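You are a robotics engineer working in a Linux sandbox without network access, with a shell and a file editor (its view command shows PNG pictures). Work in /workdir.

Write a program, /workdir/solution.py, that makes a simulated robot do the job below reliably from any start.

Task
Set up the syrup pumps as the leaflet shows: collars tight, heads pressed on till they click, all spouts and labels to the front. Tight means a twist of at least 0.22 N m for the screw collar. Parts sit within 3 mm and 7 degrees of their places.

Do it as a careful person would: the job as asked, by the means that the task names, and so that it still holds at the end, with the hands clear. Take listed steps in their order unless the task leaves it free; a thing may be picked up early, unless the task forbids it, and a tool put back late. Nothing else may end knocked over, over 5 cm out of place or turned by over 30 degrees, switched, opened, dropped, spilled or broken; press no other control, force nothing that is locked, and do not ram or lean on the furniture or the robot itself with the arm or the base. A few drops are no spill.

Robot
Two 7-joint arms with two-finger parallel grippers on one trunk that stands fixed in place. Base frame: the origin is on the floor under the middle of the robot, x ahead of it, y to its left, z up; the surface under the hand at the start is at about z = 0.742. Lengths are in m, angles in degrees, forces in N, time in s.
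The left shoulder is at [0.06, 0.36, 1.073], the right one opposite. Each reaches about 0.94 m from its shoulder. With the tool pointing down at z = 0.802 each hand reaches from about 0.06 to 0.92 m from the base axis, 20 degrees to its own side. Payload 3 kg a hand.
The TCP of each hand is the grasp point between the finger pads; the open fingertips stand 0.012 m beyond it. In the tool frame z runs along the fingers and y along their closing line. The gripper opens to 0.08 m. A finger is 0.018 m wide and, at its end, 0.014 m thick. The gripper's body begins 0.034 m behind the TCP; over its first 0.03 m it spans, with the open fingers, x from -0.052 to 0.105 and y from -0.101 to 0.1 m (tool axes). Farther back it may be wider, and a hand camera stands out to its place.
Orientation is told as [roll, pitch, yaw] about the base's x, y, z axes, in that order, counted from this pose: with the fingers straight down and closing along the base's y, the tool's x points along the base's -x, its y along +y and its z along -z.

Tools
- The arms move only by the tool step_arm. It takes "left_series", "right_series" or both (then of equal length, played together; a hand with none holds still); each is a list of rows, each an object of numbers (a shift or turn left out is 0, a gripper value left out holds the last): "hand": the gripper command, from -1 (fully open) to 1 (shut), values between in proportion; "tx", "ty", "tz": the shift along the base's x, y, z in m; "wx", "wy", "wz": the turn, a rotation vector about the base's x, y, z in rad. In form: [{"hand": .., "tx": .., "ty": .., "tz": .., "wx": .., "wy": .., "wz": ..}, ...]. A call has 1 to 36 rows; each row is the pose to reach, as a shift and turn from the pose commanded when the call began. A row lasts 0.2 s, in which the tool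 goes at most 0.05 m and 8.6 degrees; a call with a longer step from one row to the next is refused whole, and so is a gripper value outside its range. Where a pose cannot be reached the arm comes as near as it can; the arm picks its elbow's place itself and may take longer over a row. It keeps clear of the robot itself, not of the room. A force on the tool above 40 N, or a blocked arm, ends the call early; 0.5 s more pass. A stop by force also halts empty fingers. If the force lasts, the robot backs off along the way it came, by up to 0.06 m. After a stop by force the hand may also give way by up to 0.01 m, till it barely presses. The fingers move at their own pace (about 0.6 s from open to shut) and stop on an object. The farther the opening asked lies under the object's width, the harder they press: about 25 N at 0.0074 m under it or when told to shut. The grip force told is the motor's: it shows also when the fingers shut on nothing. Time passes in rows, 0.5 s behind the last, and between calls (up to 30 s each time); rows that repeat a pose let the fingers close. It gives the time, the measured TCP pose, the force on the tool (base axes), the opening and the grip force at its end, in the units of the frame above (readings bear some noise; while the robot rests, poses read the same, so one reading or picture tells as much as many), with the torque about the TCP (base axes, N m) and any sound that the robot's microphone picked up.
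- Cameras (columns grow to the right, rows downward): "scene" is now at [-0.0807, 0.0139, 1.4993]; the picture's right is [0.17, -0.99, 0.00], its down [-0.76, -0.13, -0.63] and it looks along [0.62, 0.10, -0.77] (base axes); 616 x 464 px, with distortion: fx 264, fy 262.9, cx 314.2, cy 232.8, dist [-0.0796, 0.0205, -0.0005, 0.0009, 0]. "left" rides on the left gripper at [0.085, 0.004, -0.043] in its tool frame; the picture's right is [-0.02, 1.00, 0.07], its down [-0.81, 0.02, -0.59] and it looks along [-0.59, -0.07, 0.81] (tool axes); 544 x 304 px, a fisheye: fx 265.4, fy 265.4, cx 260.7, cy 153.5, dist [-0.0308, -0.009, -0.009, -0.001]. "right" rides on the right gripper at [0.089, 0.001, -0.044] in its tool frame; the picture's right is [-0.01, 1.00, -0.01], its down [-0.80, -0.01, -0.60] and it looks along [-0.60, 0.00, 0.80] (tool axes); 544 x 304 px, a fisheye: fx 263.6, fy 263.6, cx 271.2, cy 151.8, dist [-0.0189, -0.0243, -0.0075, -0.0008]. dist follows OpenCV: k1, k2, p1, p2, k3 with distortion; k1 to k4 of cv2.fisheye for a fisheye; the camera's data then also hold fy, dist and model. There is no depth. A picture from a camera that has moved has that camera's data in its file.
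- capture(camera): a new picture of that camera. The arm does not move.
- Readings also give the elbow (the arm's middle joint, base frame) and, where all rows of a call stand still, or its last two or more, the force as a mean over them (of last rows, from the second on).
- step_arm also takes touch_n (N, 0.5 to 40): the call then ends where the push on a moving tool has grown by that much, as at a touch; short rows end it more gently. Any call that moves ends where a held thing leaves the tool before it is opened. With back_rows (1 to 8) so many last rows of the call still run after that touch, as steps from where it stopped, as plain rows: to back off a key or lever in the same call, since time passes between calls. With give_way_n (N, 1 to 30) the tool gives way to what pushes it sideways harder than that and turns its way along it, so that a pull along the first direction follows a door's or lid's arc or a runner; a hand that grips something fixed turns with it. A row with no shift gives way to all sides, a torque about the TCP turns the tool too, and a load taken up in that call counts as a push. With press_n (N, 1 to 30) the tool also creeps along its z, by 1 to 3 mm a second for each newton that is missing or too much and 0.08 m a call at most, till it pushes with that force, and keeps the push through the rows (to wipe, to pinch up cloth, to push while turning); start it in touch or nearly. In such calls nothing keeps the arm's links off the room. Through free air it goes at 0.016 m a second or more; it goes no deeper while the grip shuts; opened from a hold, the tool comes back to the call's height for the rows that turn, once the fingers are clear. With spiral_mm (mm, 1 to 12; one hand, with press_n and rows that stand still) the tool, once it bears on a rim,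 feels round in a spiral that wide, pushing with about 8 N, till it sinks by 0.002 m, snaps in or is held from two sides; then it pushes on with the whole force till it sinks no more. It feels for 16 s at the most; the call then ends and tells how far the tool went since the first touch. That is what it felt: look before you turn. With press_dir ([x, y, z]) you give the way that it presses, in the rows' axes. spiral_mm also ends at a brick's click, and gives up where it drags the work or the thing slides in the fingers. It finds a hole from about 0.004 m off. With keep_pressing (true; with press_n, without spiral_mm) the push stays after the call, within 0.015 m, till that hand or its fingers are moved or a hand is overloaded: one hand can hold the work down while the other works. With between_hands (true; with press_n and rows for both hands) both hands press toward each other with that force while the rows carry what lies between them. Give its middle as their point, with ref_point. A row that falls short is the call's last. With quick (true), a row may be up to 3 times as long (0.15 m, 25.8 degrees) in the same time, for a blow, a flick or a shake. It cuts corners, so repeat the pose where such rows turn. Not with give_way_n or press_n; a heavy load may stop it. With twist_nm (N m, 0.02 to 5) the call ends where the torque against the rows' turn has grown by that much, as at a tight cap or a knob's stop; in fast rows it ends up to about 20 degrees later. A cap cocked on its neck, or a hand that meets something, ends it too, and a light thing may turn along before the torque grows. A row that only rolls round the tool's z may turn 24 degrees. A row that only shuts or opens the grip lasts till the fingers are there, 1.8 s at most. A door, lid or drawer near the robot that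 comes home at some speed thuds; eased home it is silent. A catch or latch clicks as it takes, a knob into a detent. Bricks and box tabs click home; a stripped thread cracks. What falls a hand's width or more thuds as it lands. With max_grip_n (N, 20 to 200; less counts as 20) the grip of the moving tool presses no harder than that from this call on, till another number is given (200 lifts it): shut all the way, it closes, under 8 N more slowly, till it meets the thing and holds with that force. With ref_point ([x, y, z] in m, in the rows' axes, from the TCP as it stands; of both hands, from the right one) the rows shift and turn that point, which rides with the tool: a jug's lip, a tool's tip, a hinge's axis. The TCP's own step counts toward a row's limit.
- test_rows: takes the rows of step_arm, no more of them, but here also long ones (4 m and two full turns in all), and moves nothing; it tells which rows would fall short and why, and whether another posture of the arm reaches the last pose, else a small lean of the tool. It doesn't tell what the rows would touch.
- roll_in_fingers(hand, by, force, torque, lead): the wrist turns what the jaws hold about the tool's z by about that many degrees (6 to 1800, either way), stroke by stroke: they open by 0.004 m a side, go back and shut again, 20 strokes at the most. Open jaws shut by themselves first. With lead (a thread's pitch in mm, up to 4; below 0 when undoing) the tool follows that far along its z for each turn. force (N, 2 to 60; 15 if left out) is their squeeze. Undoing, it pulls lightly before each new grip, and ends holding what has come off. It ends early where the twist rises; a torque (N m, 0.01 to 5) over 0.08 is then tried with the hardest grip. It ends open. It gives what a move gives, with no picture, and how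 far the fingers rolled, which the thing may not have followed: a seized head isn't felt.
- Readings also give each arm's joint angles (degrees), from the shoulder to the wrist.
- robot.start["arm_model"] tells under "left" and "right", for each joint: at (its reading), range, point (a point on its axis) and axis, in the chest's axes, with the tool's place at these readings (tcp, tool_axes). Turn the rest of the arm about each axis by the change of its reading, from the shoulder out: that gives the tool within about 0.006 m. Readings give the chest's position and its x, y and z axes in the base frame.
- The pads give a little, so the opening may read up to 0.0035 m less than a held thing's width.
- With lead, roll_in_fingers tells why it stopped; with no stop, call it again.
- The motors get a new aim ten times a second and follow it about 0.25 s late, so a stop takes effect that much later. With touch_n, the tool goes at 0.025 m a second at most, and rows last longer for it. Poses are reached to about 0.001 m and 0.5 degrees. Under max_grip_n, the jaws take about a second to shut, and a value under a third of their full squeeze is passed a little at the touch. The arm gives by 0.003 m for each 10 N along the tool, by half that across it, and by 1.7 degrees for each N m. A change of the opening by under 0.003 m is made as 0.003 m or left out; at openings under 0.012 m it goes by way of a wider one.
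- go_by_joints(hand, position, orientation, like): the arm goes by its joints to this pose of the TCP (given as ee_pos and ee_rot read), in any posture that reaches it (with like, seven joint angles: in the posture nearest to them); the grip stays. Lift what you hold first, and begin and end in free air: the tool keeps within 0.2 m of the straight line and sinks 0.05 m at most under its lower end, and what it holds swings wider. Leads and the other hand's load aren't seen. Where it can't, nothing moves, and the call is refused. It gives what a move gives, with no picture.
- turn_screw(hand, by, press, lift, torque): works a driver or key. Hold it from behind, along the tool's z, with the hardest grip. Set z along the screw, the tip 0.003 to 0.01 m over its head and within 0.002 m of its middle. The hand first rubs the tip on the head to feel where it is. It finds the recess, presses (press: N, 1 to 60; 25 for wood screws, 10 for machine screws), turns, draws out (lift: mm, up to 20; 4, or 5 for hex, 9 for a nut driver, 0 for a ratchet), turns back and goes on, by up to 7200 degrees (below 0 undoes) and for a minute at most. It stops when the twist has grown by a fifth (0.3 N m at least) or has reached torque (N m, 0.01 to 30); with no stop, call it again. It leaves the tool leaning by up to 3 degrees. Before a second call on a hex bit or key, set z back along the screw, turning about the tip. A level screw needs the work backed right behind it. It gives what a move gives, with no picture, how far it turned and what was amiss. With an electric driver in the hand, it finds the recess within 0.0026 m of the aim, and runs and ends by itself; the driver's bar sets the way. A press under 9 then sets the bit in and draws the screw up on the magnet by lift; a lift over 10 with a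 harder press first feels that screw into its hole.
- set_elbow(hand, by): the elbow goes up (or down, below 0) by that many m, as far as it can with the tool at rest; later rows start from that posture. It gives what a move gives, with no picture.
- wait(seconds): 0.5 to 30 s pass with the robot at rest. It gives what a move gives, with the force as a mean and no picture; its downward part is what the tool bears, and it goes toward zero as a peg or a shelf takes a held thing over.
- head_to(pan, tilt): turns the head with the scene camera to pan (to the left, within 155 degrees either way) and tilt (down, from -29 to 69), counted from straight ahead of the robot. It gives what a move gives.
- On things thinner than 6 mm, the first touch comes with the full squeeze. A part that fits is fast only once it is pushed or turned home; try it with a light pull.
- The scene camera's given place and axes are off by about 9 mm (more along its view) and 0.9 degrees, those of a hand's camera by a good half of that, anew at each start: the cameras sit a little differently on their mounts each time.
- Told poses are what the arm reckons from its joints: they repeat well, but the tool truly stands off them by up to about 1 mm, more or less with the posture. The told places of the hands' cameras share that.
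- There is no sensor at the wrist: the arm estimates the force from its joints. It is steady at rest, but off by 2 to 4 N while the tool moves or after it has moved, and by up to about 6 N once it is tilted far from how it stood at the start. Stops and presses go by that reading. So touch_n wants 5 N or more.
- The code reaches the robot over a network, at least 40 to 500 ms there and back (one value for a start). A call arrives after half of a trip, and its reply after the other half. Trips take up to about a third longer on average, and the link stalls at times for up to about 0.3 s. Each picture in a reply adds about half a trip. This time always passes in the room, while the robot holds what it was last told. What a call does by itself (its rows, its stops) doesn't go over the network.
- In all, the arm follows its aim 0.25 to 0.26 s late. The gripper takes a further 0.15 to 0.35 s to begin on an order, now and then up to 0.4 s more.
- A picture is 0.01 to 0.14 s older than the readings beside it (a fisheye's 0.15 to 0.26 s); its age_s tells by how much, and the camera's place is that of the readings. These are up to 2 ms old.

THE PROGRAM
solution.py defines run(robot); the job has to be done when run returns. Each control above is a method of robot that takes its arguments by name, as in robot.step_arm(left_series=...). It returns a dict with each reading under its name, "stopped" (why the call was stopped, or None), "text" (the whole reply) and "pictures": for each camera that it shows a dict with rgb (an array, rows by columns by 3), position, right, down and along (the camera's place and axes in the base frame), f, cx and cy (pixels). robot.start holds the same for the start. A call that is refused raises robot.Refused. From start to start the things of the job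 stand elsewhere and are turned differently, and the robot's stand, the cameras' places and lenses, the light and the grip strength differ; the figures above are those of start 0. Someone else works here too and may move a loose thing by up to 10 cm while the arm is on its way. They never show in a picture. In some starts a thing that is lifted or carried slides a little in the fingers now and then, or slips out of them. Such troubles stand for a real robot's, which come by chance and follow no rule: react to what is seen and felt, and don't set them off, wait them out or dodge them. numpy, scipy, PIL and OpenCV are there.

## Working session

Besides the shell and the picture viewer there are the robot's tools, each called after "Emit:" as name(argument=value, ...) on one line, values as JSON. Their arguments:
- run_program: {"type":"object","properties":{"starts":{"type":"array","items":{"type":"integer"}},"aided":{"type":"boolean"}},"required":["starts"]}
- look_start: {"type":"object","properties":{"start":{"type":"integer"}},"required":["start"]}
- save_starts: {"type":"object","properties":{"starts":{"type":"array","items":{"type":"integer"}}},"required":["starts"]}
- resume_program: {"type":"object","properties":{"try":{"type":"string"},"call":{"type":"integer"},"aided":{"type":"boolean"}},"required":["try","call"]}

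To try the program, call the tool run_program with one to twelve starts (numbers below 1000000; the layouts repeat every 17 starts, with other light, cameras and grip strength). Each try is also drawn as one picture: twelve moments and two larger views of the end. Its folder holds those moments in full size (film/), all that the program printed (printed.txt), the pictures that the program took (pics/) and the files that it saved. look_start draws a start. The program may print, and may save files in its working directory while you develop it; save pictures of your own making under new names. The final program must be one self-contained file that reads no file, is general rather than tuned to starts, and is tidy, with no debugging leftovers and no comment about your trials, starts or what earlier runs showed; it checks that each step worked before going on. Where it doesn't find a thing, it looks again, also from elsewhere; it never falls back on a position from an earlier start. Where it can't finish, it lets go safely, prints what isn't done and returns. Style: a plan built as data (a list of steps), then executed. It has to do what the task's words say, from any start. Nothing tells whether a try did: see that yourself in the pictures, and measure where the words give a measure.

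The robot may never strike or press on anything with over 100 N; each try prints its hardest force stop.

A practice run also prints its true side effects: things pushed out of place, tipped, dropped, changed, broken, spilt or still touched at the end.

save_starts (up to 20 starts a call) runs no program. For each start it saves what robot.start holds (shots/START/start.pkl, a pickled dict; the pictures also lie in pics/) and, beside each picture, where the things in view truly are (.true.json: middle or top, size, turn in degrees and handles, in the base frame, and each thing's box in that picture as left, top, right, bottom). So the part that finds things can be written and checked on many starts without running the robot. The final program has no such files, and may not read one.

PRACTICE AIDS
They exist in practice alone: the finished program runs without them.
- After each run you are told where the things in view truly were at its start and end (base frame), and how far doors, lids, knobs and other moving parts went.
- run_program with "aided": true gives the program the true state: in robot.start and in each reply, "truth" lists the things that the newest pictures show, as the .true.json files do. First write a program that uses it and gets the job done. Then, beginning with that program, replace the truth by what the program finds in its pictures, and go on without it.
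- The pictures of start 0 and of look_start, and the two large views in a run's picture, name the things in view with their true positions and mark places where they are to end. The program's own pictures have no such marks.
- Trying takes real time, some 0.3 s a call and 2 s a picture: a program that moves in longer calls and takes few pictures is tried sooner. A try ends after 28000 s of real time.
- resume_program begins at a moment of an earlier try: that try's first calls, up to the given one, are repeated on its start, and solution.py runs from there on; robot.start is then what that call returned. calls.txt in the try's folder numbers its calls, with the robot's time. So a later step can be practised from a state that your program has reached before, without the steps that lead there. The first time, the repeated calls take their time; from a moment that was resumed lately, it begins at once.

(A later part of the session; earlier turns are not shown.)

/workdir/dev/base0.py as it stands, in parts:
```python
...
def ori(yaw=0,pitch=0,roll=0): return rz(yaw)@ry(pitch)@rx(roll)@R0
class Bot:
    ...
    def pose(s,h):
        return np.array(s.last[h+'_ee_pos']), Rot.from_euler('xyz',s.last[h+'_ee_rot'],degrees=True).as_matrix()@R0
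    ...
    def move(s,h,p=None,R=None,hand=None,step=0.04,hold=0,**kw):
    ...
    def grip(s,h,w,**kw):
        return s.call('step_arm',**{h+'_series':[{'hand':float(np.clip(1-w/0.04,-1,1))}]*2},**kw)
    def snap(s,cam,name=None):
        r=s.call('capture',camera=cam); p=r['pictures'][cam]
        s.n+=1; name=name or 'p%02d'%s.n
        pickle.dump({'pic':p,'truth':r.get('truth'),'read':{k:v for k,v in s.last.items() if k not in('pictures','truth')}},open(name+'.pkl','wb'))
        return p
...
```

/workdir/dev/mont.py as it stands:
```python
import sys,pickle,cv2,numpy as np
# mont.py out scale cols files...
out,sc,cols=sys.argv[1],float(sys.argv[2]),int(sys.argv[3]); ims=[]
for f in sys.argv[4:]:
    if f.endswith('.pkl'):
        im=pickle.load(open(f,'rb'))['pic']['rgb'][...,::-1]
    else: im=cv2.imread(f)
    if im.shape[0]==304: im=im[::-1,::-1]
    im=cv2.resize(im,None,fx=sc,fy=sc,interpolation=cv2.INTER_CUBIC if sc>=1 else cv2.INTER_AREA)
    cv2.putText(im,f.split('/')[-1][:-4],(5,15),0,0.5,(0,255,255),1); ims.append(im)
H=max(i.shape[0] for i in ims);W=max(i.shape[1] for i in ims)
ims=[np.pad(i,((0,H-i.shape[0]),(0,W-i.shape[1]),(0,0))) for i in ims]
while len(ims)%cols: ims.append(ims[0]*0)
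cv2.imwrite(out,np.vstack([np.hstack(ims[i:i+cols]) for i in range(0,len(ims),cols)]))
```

View /workdir/tmp/a.png

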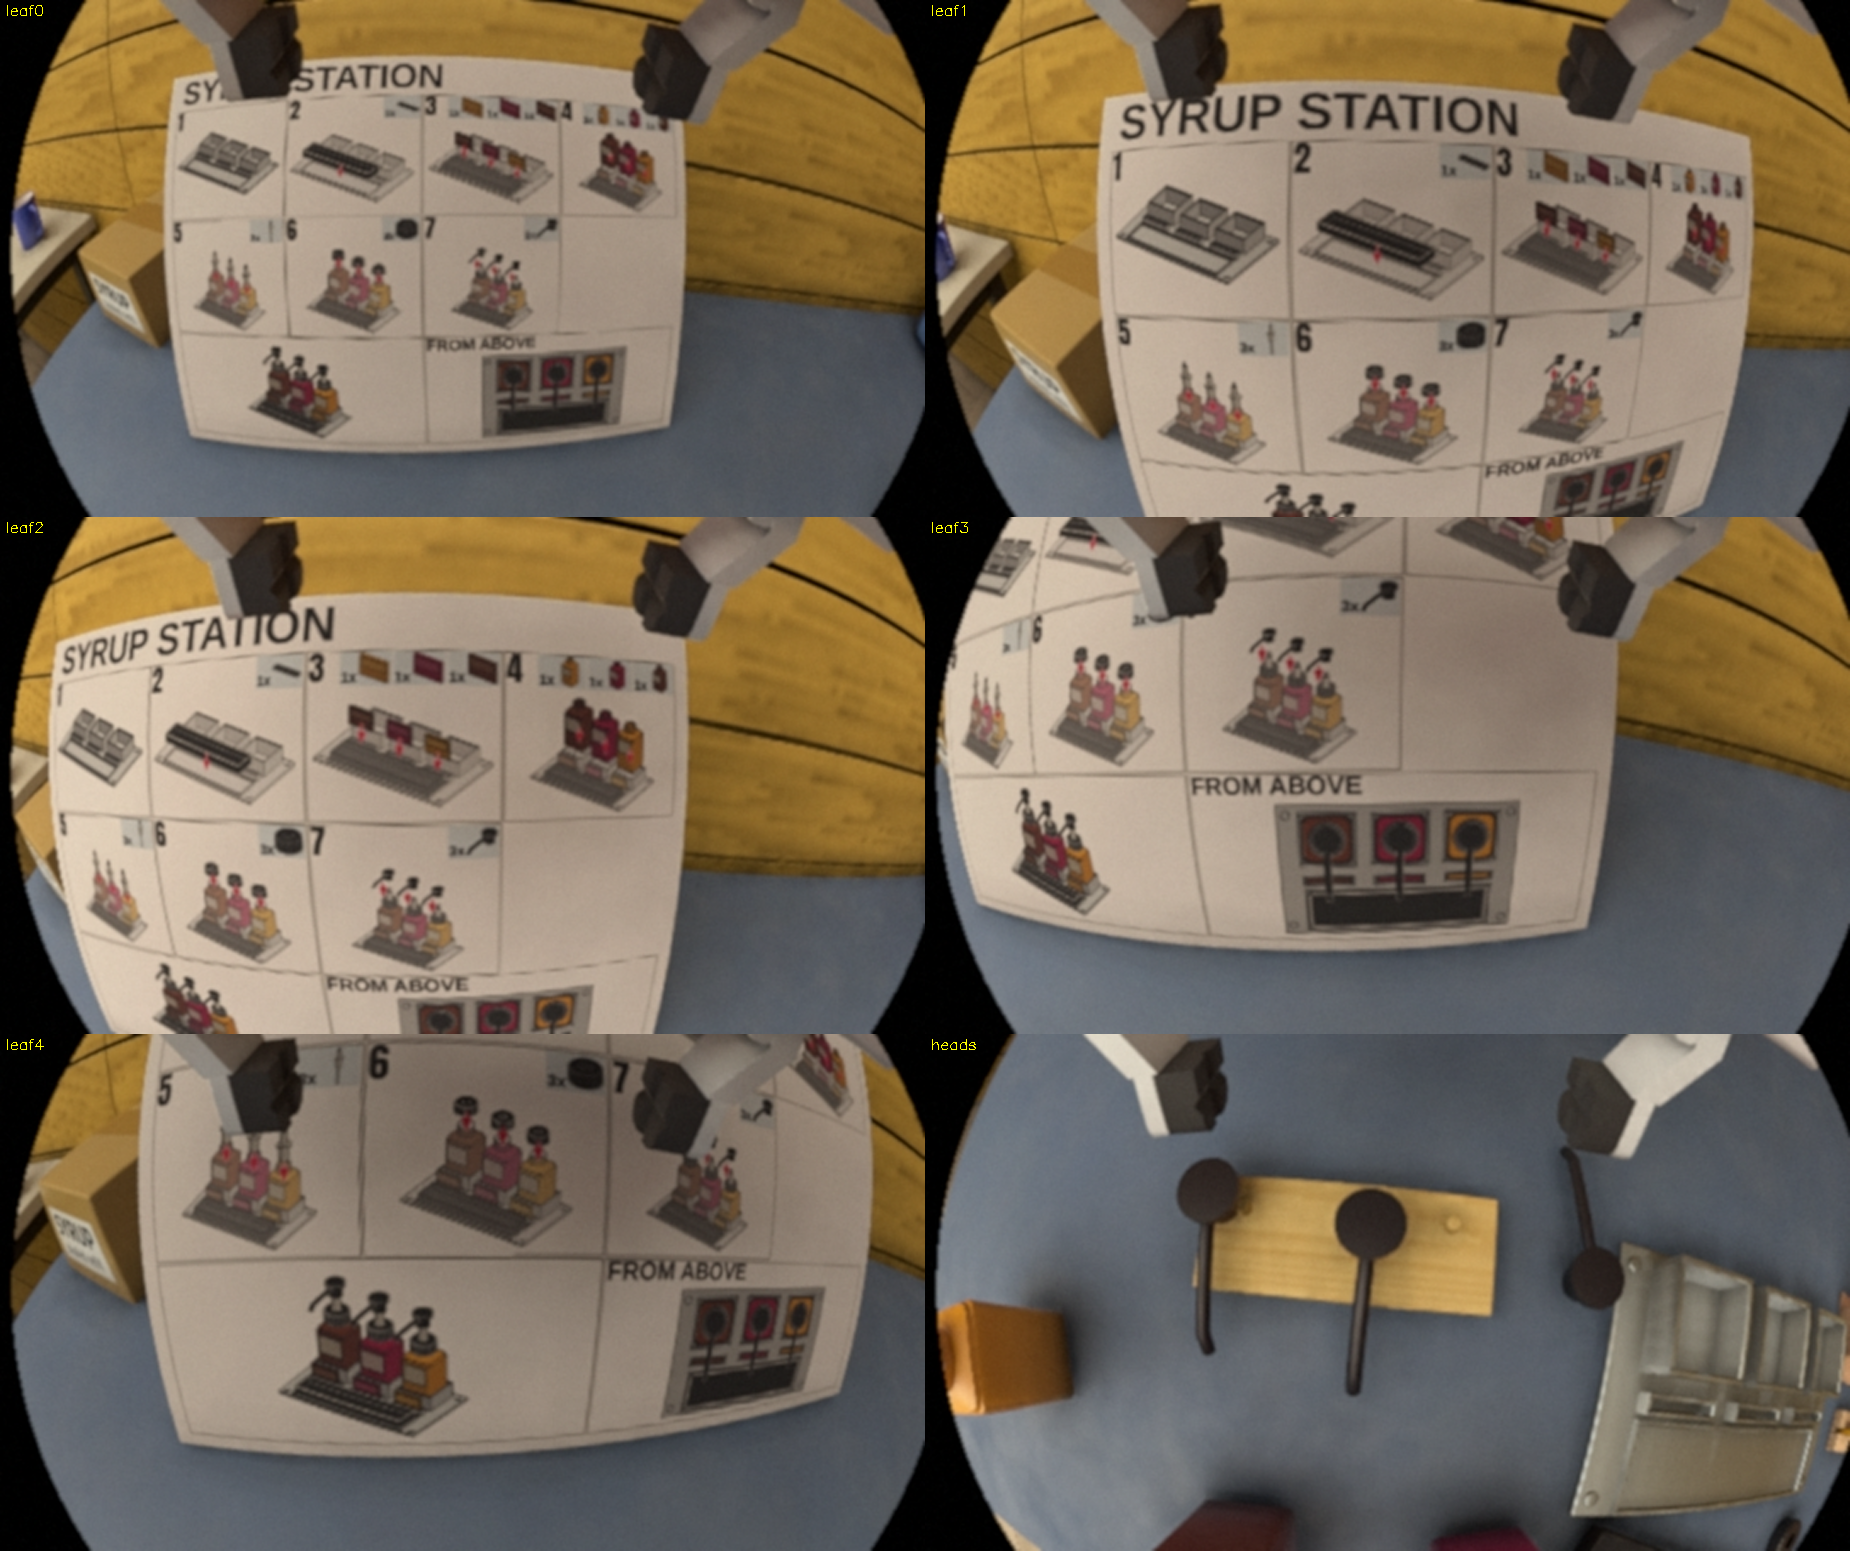

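View /workdir/tmp/b.png

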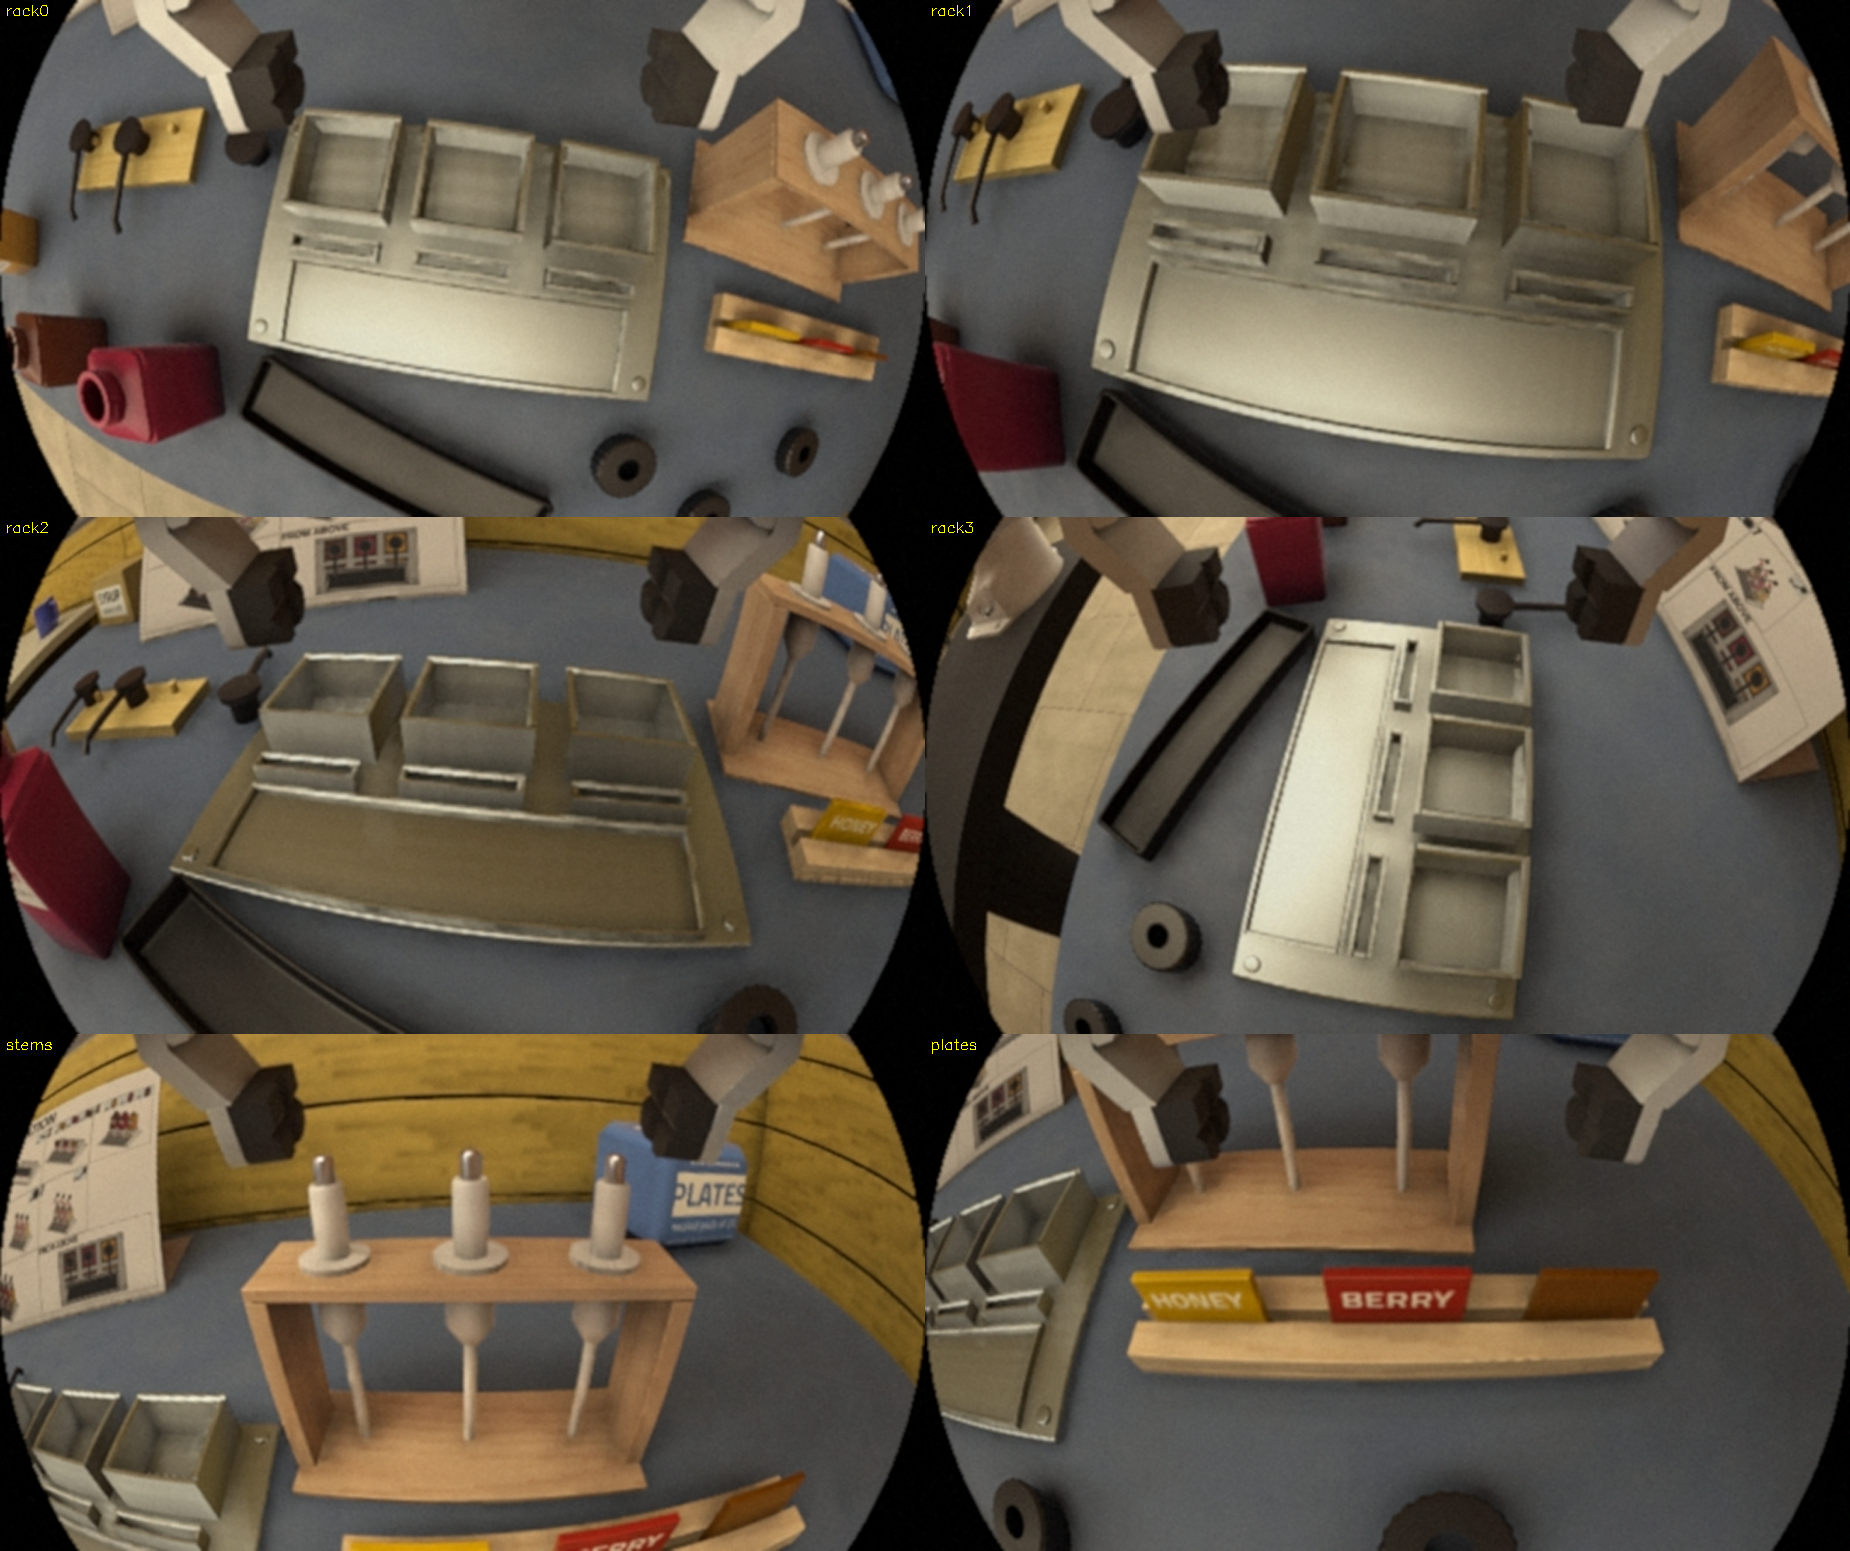

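```bash
cd /workdir
cat dev/base0.py > solution.py; cat >> solution.py <<'E'
def run(robot):
    b=Bot(robot)
    def look(h,t,d,yaw,pitch,name):
        p,R=b.pose(h)
        if p[2]<0.99: b.move(h,[p[0],p[1],1.0])
        R=ori(yaw,pitch); c=np.array(t)-R@np.array([-0.6,0,0.8])*d; q=c-R@np.array([0.087,0,-0.043])
        b.move(h,[q[0],q[1],max(q[2],1.0)],R)
        b.move(h,q,R,hold=2); b.snap(h,name)
    b.move('left',[0.45,0.5,1.1],ori())
    T=[0.6,0.03,0.76]
    for i,(d,y,p) in enumerate([(0.3,-50,20),(0.2,-40,0),(0.25,0,30),(0.16,0,15),(0.22,0,-20),(0.25,45,10),(0.2,90,0),(0.25,90,30),(0.3,135,20),(0.22,175,25),(0.4,100,25)]):
        look('right',T,d,y,p,'R_rack%d'%i)
    look('right',[0.60,-0.04,0.76],0.11,80,25,'R_slot0')
    look('right',[0.60,0.03,0.76],0.11,-8,25,'R_slot1')
    look('right',[0.65,0.02,0.78],0.12,-8,25,'R_pocket')
    for i,(d,y,p) in enumerate([(0.2,-30,20),(0.13,-30,0),(0.2,60,0)]): look('right',[0.466,0.083-0.03*(i==1),0.751],d,y,p,'R_trough%d'%i)
    for i,(d,y,p) in enumerate([(0.11,60,30),(0.12,0,0),(0.16,-20,-25)]): look('right',[0.399,-0.149,0.755],d,y,p,'R_collar%d'%i)
    for i,(d,y,p) in enumerate([(0.16,-14,20),(0.17,-14,-15),(0.24,76,10)]): look('right',[0.526,-0.257,0.77],d,y,p,'R_plates%d'%i)
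    for i,(d,y,p) in enumerate([(0.2,73,0),(0.2,-17,30),(0.2,-17,-20),(0.17,-17,-45)]): look('right',[0.627,-0.227,0.86],d,y,p,'R_stems%d'%i)
    b.move('right',[0.5,-0.2,1.05]);b.move('right',[0.45,-0.45,1.1],ori())
    for i,(d,y,p) in enumerate([(0.3,40,20),(0.25,0,25),(0.25,-45,10),(0.28,-90,10),(0.3,-135,20),(0.22,-175,25),(0.4,-100,25)]):
        look('left',T,d,y,p,'L_rack%d'%i)
    for i,(d,y,p) in enumerate([(0.15,-90,-15),(0.12,0,30),(0.2,0,0)]): look('left',[0.69,0.308,0.767],d,y,p,'L_head%d'%i)
    for i,(d,y,p) in enumerate([(0.17,0,30),(0.2,0,0),(0.17,0,-40),(0.2,45,-20),(0.22,-80,10)]): look('left',[0.527,0.37,0.82],d,y,p,'L_bottle%d'%i)
    b.move('left',[0.5,0.3,1.05])
    b.move('right',[0.5,-0.12,1.0],ori())
    b.look('left',[0.5,-0.12,1.08],0.3,-90,-54,'G0')
    for i,y in enumerate([45,90,135,180]):
        b.move('right',None,ori(y),hold=2); b.snap('left','G%d'%(i+1))
    b.move('right',None,ori(90))
    b.look('left',[0.5,-0.12,1.02],0.17,-90,-54,'G5')
    b.grip('right',0.03); b.move('right',hold=2); b.snap('left','G6')
    b.move('right',[0.5,-0.16,1.0]); b.move('right',None,ori(0),hold=2); b.snap('left','G7')
    b.move('right',[0.5,-0.55,1.0])
    for w in (0.06,0.04,0.02,0.0): b.grip('right',w); b.move('right',hold=2); b.snap('right','F%d'%(w*1000))
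E
```

```text
(no output)
```

Emit:
run_program(starts=[0], aided=true)

```text
start 0: the program ran to its end; ended at 324 s after 201 calls; force stops 0; side effects: none; picture: runs/004_start0/film.png
truly, at the start (base frame, m): drip trough middle [0.466, 0.083, 0.751], turned -119.0 degrees; maple plate middle [0.507, -0.333, 0.766], turned 76.0 degrees; maple bottle middle [0.527, 0.37, 0.801], turned -88.0 degrees; pump stem middle [0.644, -0.171, 0.826], turned 5.0 degrees; berry plate middle [0.526, -0.257, 0.766], turned -104.0 degrees; berry bottle middle [0.514, 0.239, 0.801], turned -85.0 degrees; pump stem middle [0.627, -0.227, 0.826], turned -154.0 degrees; honey plate middle [0.546, -0.181, 0.766], turned -104.0 degrees; honey bottle middle [0.623, 0.523, 0.801], turned -78.0 degrees; pump stem middle [0.61, -0.283, 0.826], turned 8.0 degrees; screw collar middle [0.458, -0.074, 0.752], turned -87.0 degrees; pump head middle [0.688, 0.386, 0.767], turned -88.0 degrees; screw collar middle [0.399, -0.149, 0.752], turned -126.0 degrees; pump head middle [0.673, 0.308, 0.767], turned -94.0 degrees; screw collar middle [0.433, -0.249, 0.752], turned 97.0 degrees; pump head middle [0.718, 0.191, 0.755], turned 97.0 degrees
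truly, at the end (base frame, m): drip trough middle [0.466, 0.083, 0.751], turned -119.0 degrees; maple plate middle [0.507, -0.333, 0.766], turned 76.0 degrees; maple bottle middle [0.527, 0.37, 0.801], turned -88.0 degrees; pump stem middle [0.645, -0.171, 0.826], turned 5.0 degrees; berry plate middle [0.526, -0.257, 0.766], turned -104.0 degrees; berry bottle middle [0.514, 0.239, 0.801], turned -85.0 degrees; pump stem middle [0.627, -0.227, 0.826], turned -154.0 degrees; honey plate middle [0.546, -0.181, 0.766], turned -104.0 degrees; honey bottle middle [0.623, 0.523, 0.801], turned -78.0 degrees; pump stem middle [0.612, -0.284, 0.826], turned 10.0 degrees; screw collar middle [0.458, -0.074, 0.752], turned -87.0 degrees; pump head middle [0.688, 0.386, 0.767], turned -88.0 degrees; screw collar middle [0.399, -0.149, 0.752], turned -126.0 degrees; pump head middle [0.673, 0.308, 0.767], turned -94.0 degrees; screw collar middle [0.433, -0.249, 0.752], turned 97.0 degrees; pump head middle [0.718, 0.191, 0.755], turned 97.0 degrees
G0 [0.5   0.094 1.121] [0.5003, 0.0946, 1.1213] [0.7, -54.0, -90.6] [-23.7, -17.5, 37.6, 134.9, 72.5, 67.9, -112.7]
G5 [ 0.5   -0.036  1.063] [0.4989, -0.036, 1.0629] [-0.3, -54.0, -89.9] [-15.6, 0.7, 50.3, 128.7, 75.4, 43.2, -111.2]
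```

```bash
cd /workdir/runs/004_start0; M="python3 ../../dev/mont.py"; $M ../../tmp/a.png 1.1 3 G?.pkl F0.pkl F20.pkl F40.pkl R_stems0.pkl;  $M ../../tmp/b.png 1.1 3 R_slot?.pkl R_pocket.pkl R_trough1.pkl R_collar{0,2}.pkl R_stems3.pkl R_plates0.pkl L_head0.pkl L_bottle{0,2,3}.pkl
```

```text
(no output)
```

View /workdir/tmp/a.png

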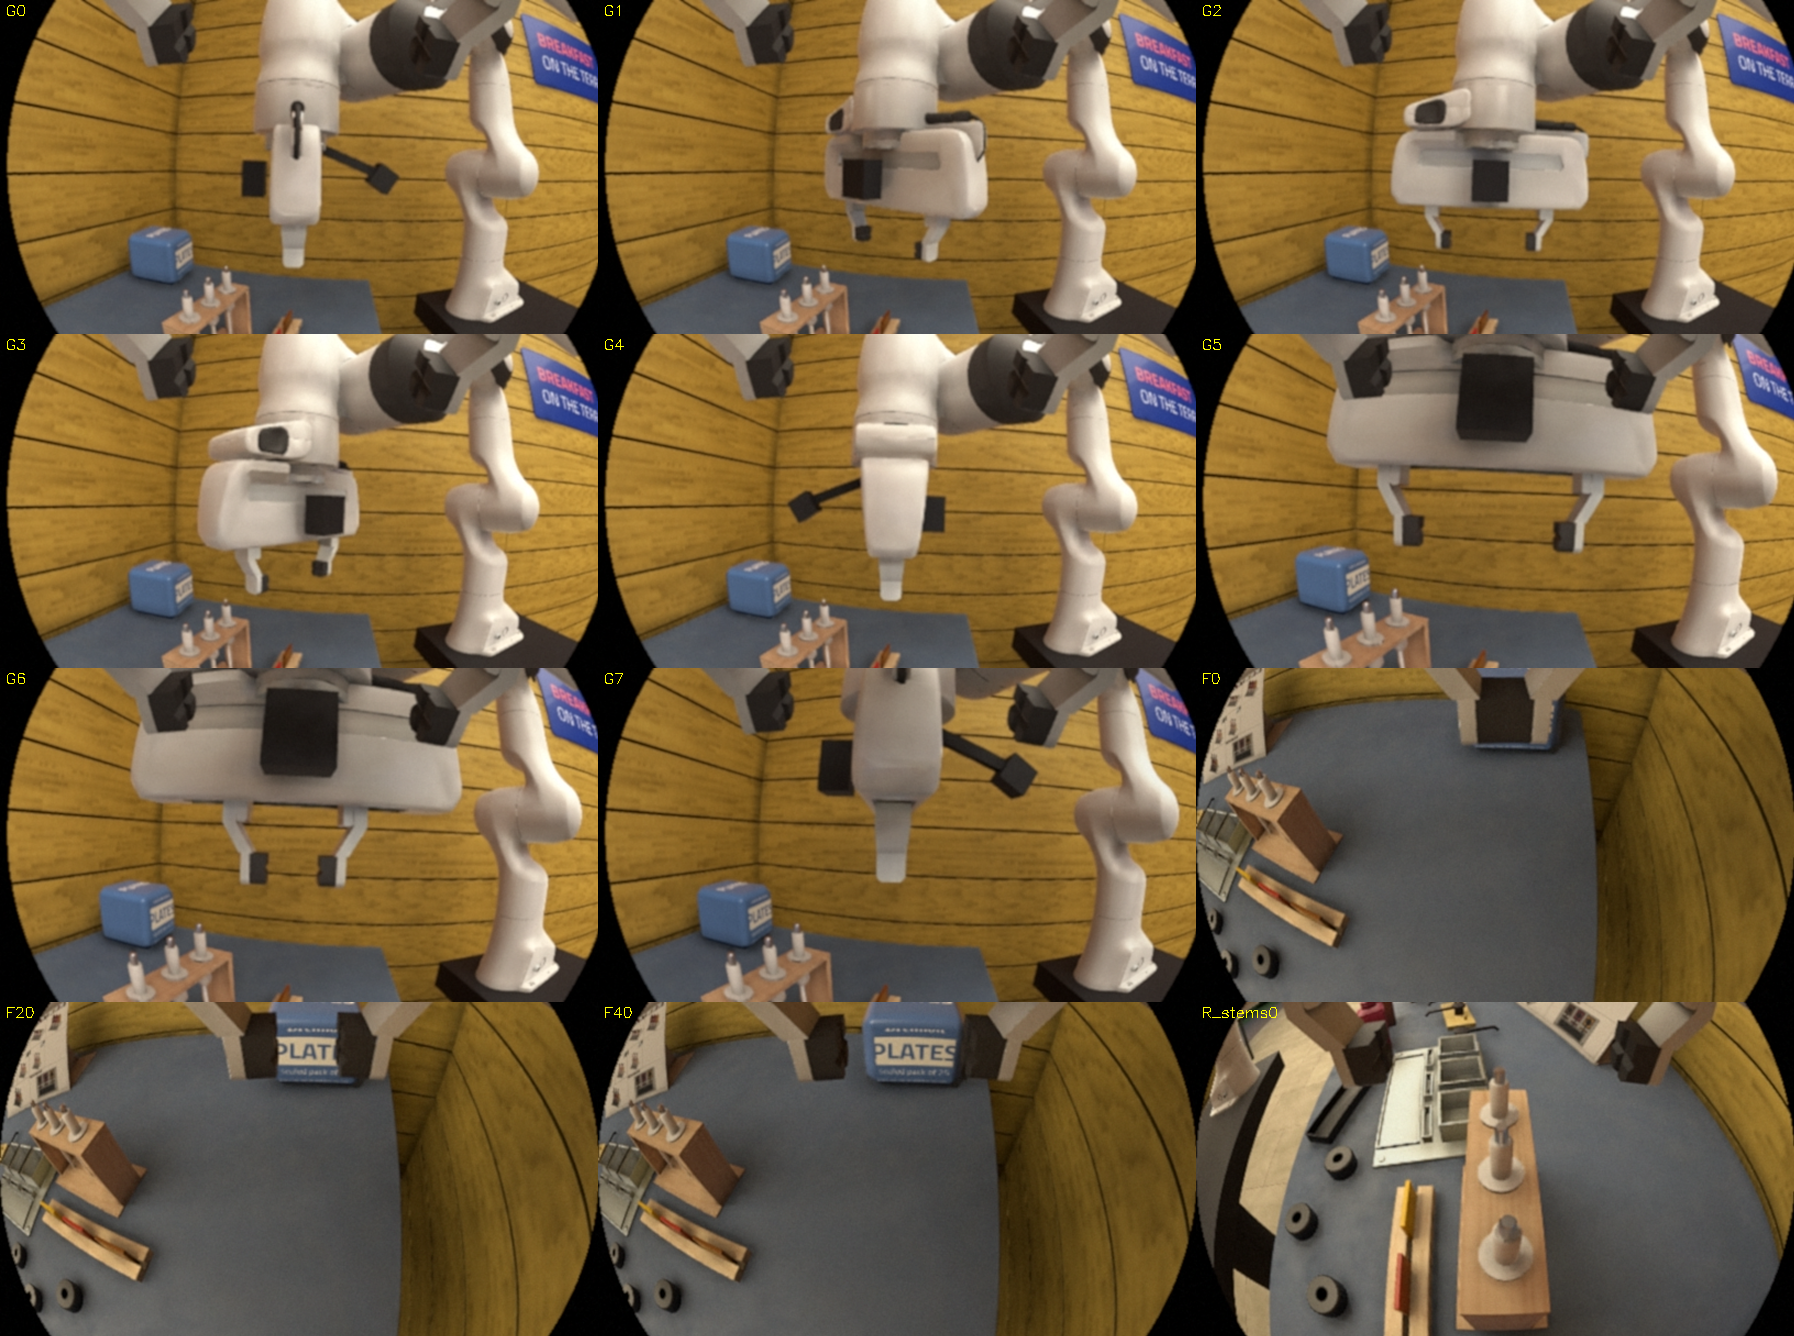

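View /workdir/tmp/b.png

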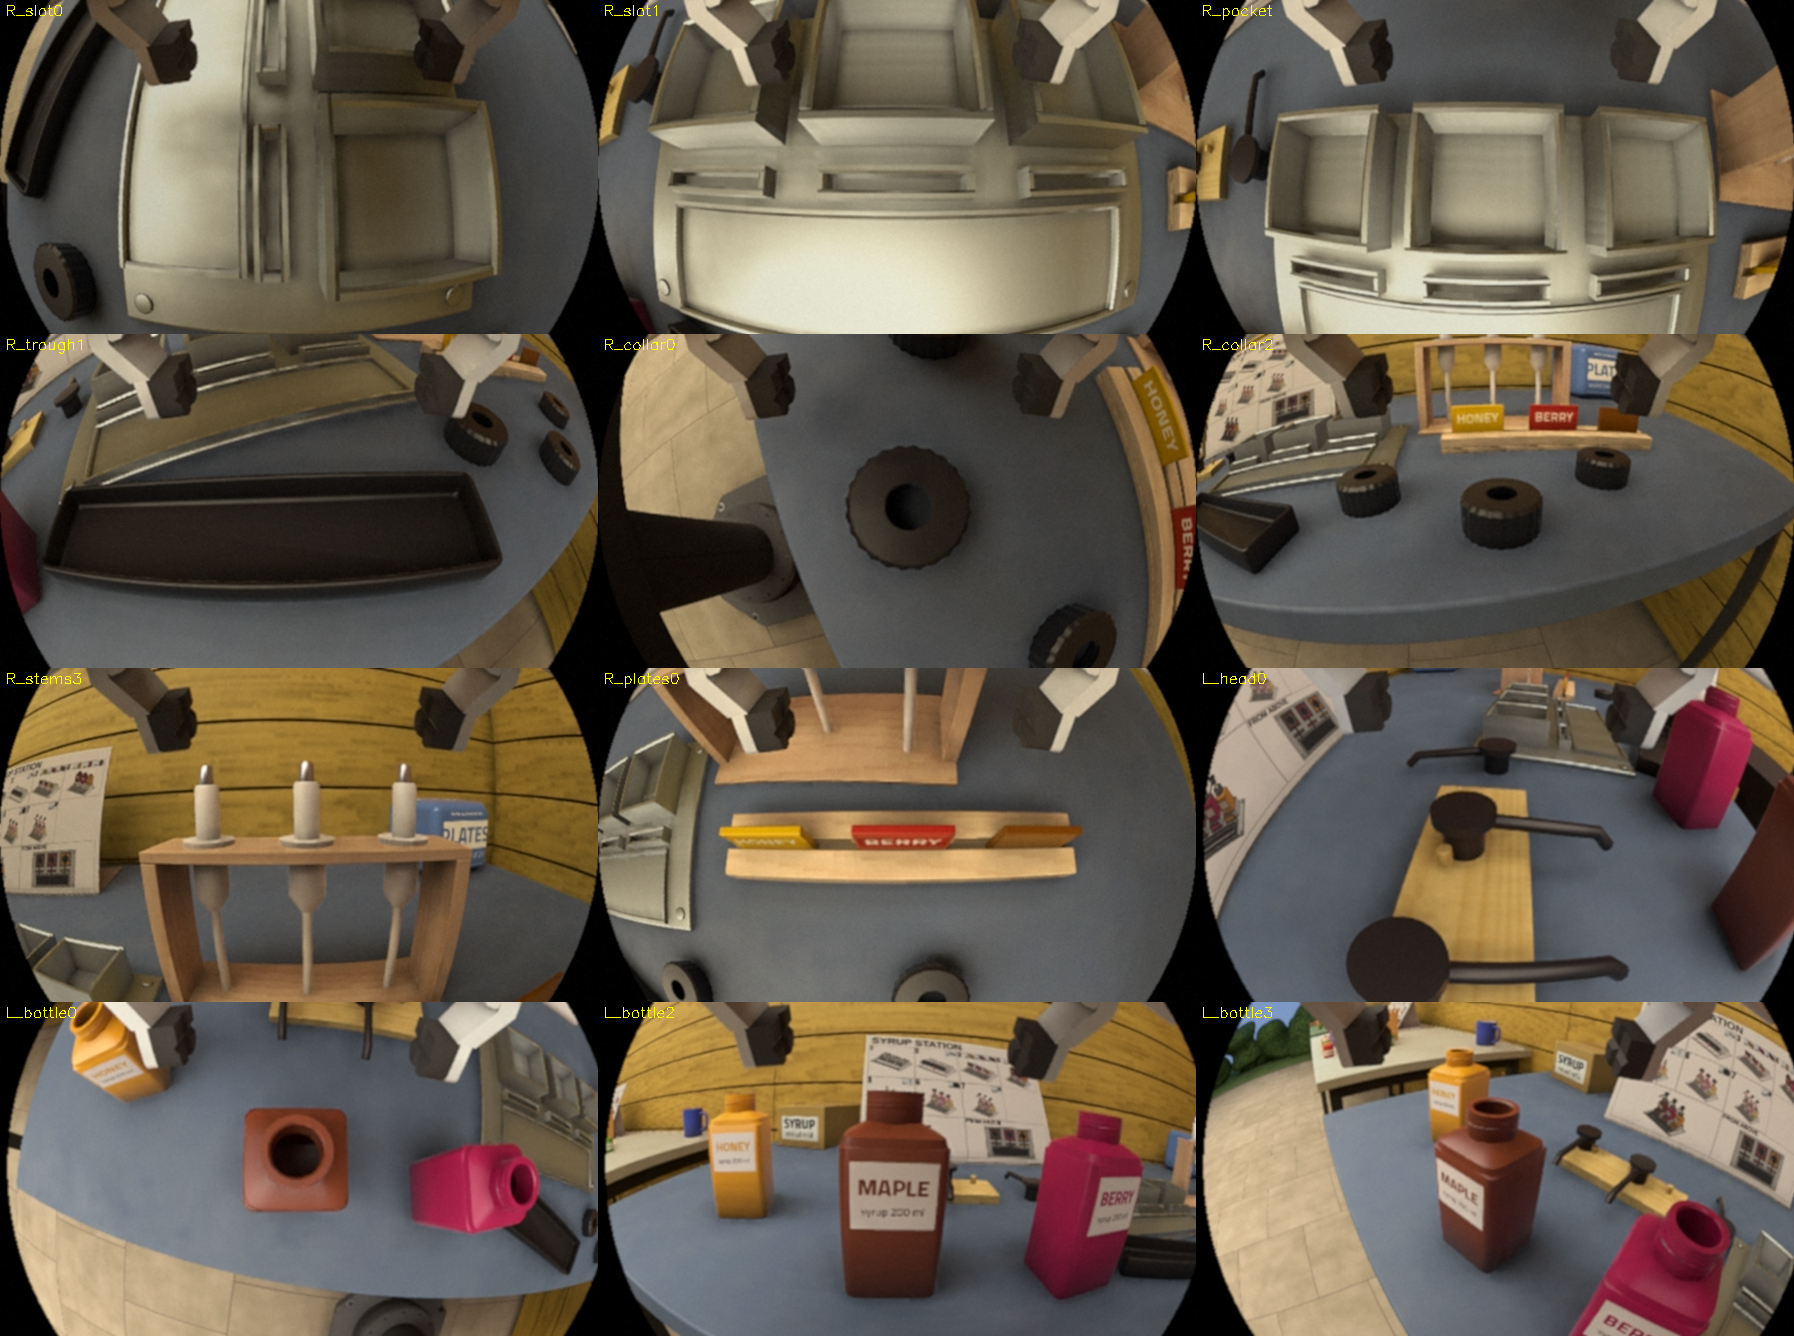

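```bash
cd /workdir; cat > dev/cam0.py <<'E'
import numpy as np, cv2, pickle, glob
from scipy.spatial.transform import Rotation as Rot
class View:
    def __init__(s,pic,delta=np.zeros(6)):
        s.rgb=pic['rgb']; s.R0=np.array([pic['right'],pic['down'],pic['along']]).T; s.R0=Rot.from_matrix(s.R0).as_matrix(); s.p0=np.array(pic['position'])
        s.f=np.array([pic['f'],pic['fy']]); s.c=np.array([pic['cx'],pic['cy']]); s.k=np.array(pic['dist']); s.set(delta)
    def set(s,d):
        s.R=s.R0@Rot.from_rotvec(d[3:6]).as_matrix(); s.p=s.p0+s.R0@d[:3]
    def pc(s,X):
        r=np.hypot(X[...,0],X[...,1])+1e-12; t=np.arctan2(r,X[...,2]); t2=t*t;k=s.k
        td=t*(1+t2*(k[0]+t2*(k[1]+t2*(k[2]+t2*k[3]))))
        return X[...,:2]*(td/r)[...,None]*s.f+s.c
    def project(s,X): return s.pc((np.asarray(X)-s.p)@s.R)
    def rc(s,uv):
        m=(np.asarray(uv,float)-s.c)/s.f; td=np.linalg.norm(m,axis=-1)+1e-12; t=td.copy();k=s.k
        for _ in range(20): t2=t*t; t=np.minimum(td/(1+t2*(k[0]+t2*(k[1]+t2*(k[2]+t2*k[3])))),1.35)
        return np.concatenate([m*(np.sin(t)/td)[...,None],np.cos(t)[...,None]],-1)
    def rays(s,uv): return s.rc(uv)@s.R.T
def load(f,delta=np.zeros(6)):
    d=pickle.load(open(f,'rb')); v=View(d['pic'],delta); v.read=d['read']; v.truth=d['truth']; v.name=f.split('/')[-1][:-4]; return v
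E
cat > dev/ba0.py <<'E'
import sys; sys.path.insert(0,'dev')
from cam0 import *
from scipy.optimize import least_squares
out={}
for side in 'RL':
    V=[load(f) for f in sorted(glob.glob(f'runs/004_start0/{side}_*.pkl'))]
    h={'R':'right','L':'left'}[side]
    M=[]
    for v in V:
        Rt=Rot.from_euler('xyz',v.read[h+'_ee_rot'],degrees=True).as_matrix()@np.diag([-1,1,-1.]); M.append(np.r_[Rt.T@(v.p0-v.read[h+'_ee_pos'])*1000,np.degrees(Rot.from_matrix(Rt.T@v.R0).as_rotvec())])
    print('mount',np.mean(M,0).round(2),np.std(M,0).round(3))
    sift=cv2.SIFT_create(contrastThreshold=0.015)
    mask=np.zeros((304,544),np.uint8); cv2.circle(mask,tuple(V[0].c.astype(int)),255,255,-1); mask[220:,60:190]=0; mask[220:,355:500]=0
    for v in V:
        k,v.des=sift.detectAndCompute(cv2.cvtColor(v.rgb,cv2.COLOR_RGB2GRAY),mask); v.uv=np.array([p.pt for p in k])-0.25
    A=[];bf=cv2.BFMatcher()
    for i in range(len(V)):
        for j in range(i):
            for m,n in bf.knnMatch(V[i].des,V[j].des,2):
                if m.distance<0.75*n.distance: A.append((i,j,*V[i].uv[m.queryIdx],*V[j].uv[m.trainIdx]))
    A=np.array(A); I=A[:,0].astype(int);J=A[:,1].astype(int)
    R0=np.array([v.R0 for v in V]);P0=np.array([v.p0 for v in V]); v=V[0]; f0=v.f.copy();c0=v.c.copy()
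    def res(d,sel):
        if len(d)>6: v.f=f0+d[6];v.c=c0+d[7:9]
        R=R0@Rot.from_rotvec(d[3:6]).as_matrix();P=P0+R0@d[:3]
        if len(d)>9:
            e=d[9:].reshape(-1,6); P=P+e[:,:3]; R=Rot.from_rotvec(e[:,3:]).as_matrix()@R
        a=np.einsum('nij,nj->ni',R[I[sel]],v.rc(A[sel,2:4]));b=np.einsum('nij,nj->ni',R[J[sel]],v.rc(A[sel,4:6]));t=P[I[sel]]-P[J[sel]]
        v.f=f0;v.c=c0
        r=265*np.sum(np.cross(a,b)*t,1)/np.sqrt(np.sum(np.cross(a,t)**2+np.cross(b,t)**2,1))
        if len(d)>9: r=np.r_[r,(e/[.001,.001,.001,.002,.002,.002]).ravel()*0.3]
        return r
    d=np.zeros(6); al=np.ones(len(A),bool); sel=abs(res(d,al))<12
    for fs in(3,1,.5): d=least_squares(res,d,args=(sel,),loss='cauchy',f_scale=fs,x_scale=0.01).x
    sel=abs(res(d,al))<2.5
    print(side,len(A),sel.sum(),(d[:3]*1000).round(2),np.degrees(d[3:]).round(3),np.median(abs(res(d,sel))))
    out[h]=d
    d2=least_squares(res,np.r_[d,0,0,0],args=(sel,),loss='cauchy',f_scale=.5,x_scale='jac').x
    print((d2[:3]*1000).round(2),np.degrees(d2[3:6]).round(3),d2[6:],np.median(abs(res(d2,sel))))
    d3=least_squares(res,np.r_[d2,np.zeros(6*len(V))],args=(sel,),loss='cauchy',f_scale=.5,x_scale='jac',max_nfev=15).x
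    e=d3[9:].reshape(-1,6)
    print((d3[:3]*1000).round(2),np.degrees(d3[3:6]).round(3),d3[6:9],np.median(abs(res(d3,sel))),(e[:,:3].std(0)*1000).round(2),np.degrees(e[:,3:].std(0)).round(3))
pickle.dump(out,open('tmp/cal0.pkl','wb'))
E
time python3 dev/ba0.py; python3 -c "
import pickle;d=pickle.load(open('/workdir/runs/004_start0/L_head0.pkl','rb'));print(d['truth'][:2])"
```

```text
mount [ 90.17   1.49 -43.35 -29.04 -28.48  87.45] [0.16  0.159 0.178 0.086 0.055 0.048]
R 8418 1718 [1.6  5.81 5.24] [ 0.182  0.039 -0.059] 0.35051953333656105
[1.51 5.89 5.37] [ 0.202  0.117 -0.066] [ 0.05252416  0.26327387 -0.02941652] 0.35223513348818913
[1.58 6.43 4.69] [ 0.3    0.197 -0.084] [-0.32871895  0.53052564 -0.19956669] 0.2587264538390974 [0.81 0.77 0.89] [0.127 0.178 0.124]
mount [ 84.21   4.98 -43.01 -24.82 -31.36  86.56] [0.134 0.162 0.128 0.075 0.079 0.041]
L 2161 647 [-2.73 -2.67  0.85] [-0.291  0.038 -0.715] 0.38124325867071523
[-2.9  -2.7   1.05] [-0.203  0.558 -0.764] [-0.14910338  2.10497675 -0.42104988] 0.3592148006916983
[-1.74 -1.66  1.27] [ 0.088  0.06  -0.755] [ 0.13359296  0.80725708 -0.95627389] 0.2579747467638006 [0.4  0.75 0.97] [0.153 0.125 0.105]
[{'name': 'drip trough', 'centre': [0.466, 0.083, 0.751], 'size': [0.22, 0.052, 0.019], 'yaw': -119.0, 'tilt': 0, 'foot_top_z': [0.742, 0.761]}, {'name': 'maple plate', 'centre': [0.507, -0.333, 0.766], 'size': [0.052, 0.005, 0.038], 'yaw': 76.0, 'tilt': 0, 'foot_top_z': [0.747, 0.785]}]
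real	0m6.984s
user	0m10.945s
sys	0m0.347s
```

```bash
cd /workdir; cat > dev/ortho.py <<'E'
import sys; sys.path.insert(0,'dev')
from cam0 import *
cal=pickle.load(open('tmp/cal0.pkl','rb'))
def L(n): return load(f'runs/004_start0/{n}.pkl',cal['right' if n[0] in 'RF' else 'left'])
def ortho(v,o,u,w,ur,wr,ppm,grid=10):
    a=np.arange(ur[0],ur[1],1/ppm);b=np.arange(wr[1],wr[0],-1/ppm)
    X=np.array(o)+(a[None,:,None]*np.array(u)+b[:,None,None]*np.array(w))/1000
    uv=v.project(X).astype(np.float32)
    im=cv2.remap(v.rgb[...,::-1],uv[...,0],uv[...,1],cv2.INTER_CUBIC); ov=im.copy()
    for g in range(int(np.ceil(ur[0]/grid))*grid,ur[1],grid):
        x=int(round((g-ur[0])*ppm)); cv2.line(ov,(x,0),(x,9999),(0,255,0),1)
    for g in range(int(np.ceil(wr[0]/grid))*grid,wr[1],grid):
        y=int(round((wr[1]-g)*ppm)); cv2.line(ov,(0,y),(9999,y),(0,255,0),1)
    im=cv2.addWeighted(im,.8,ov,.2,0)
    for g in range(int(np.ceil(ur[0]/grid))*grid,ur[1],grid): cv2.putText(im,str(g),(int((g-ur[0])*ppm)-8,10),0,.33,(0,255,255),1)
    for g in range(int(np.ceil(wr[0]/grid))*grid,wr[1],grid): cv2.putText(im,str(g),(0,int((wr[1]-g)*ppm)+3),0,.33,(0,255,255),1)
    return im
def dirv(a): return np.array([np.cos(np.radians(a)),np.sin(np.radians(a)),0])
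def hs(ims):
    H=max(i.shape[0] for i in ims); return np.hstack([np.pad(i,((0,H-i.shape[0]),(0,4),(0,0))) for i in ims])
def vs(ims):
    W=max(i.shape[1] for i in ims); return np.vstack([np.pad(i,((0,4),(0,W-i.shape[1]),(0,0))) for i in ims])
Z=[0,0,1]
E
cat > tmp/o1.py <<'E'
import sys; sys.path.insert(0,'dev')
from ortho import *
a=-10
cv2.imwrite('tmp/a.png',vs([ortho(L(n),[0.6,0.03,0.747],dirv(a-90),dirv(a),(-150,150),(-100,100),4) for n in('R_rack2','R_rack7')]))
r1=hs([ortho(L('R_stems3'),[0.627,-0.227,0.748],dirv(-107),Z,(-100,30),(-10,165),5),ortho(L('L_bottle2'),[0.527,0.37,0.742],dirv(-88),Z,(-45,45),(-20,135),5),ortho(L('L_bottle2'),np.array([0.527,0.37,0.742])-dirv(2)*0.028,dirv(-88),Z,(-45,45),(-20,135),5)])
r2=hs([ortho(L('G7'),[0.5,-0.16,1.0],dirv(180),Z,(-70,120),(-20,110),4),ortho(L('G5'),[0.5,-0.12,1.0],dirv(180),Z,(-110,110),(-20,110),4)])
cv2.imwrite('tmp/b.png',vs([r1,r2]))
E
python3 tmp/o1.py
```

```text
(no output)
```

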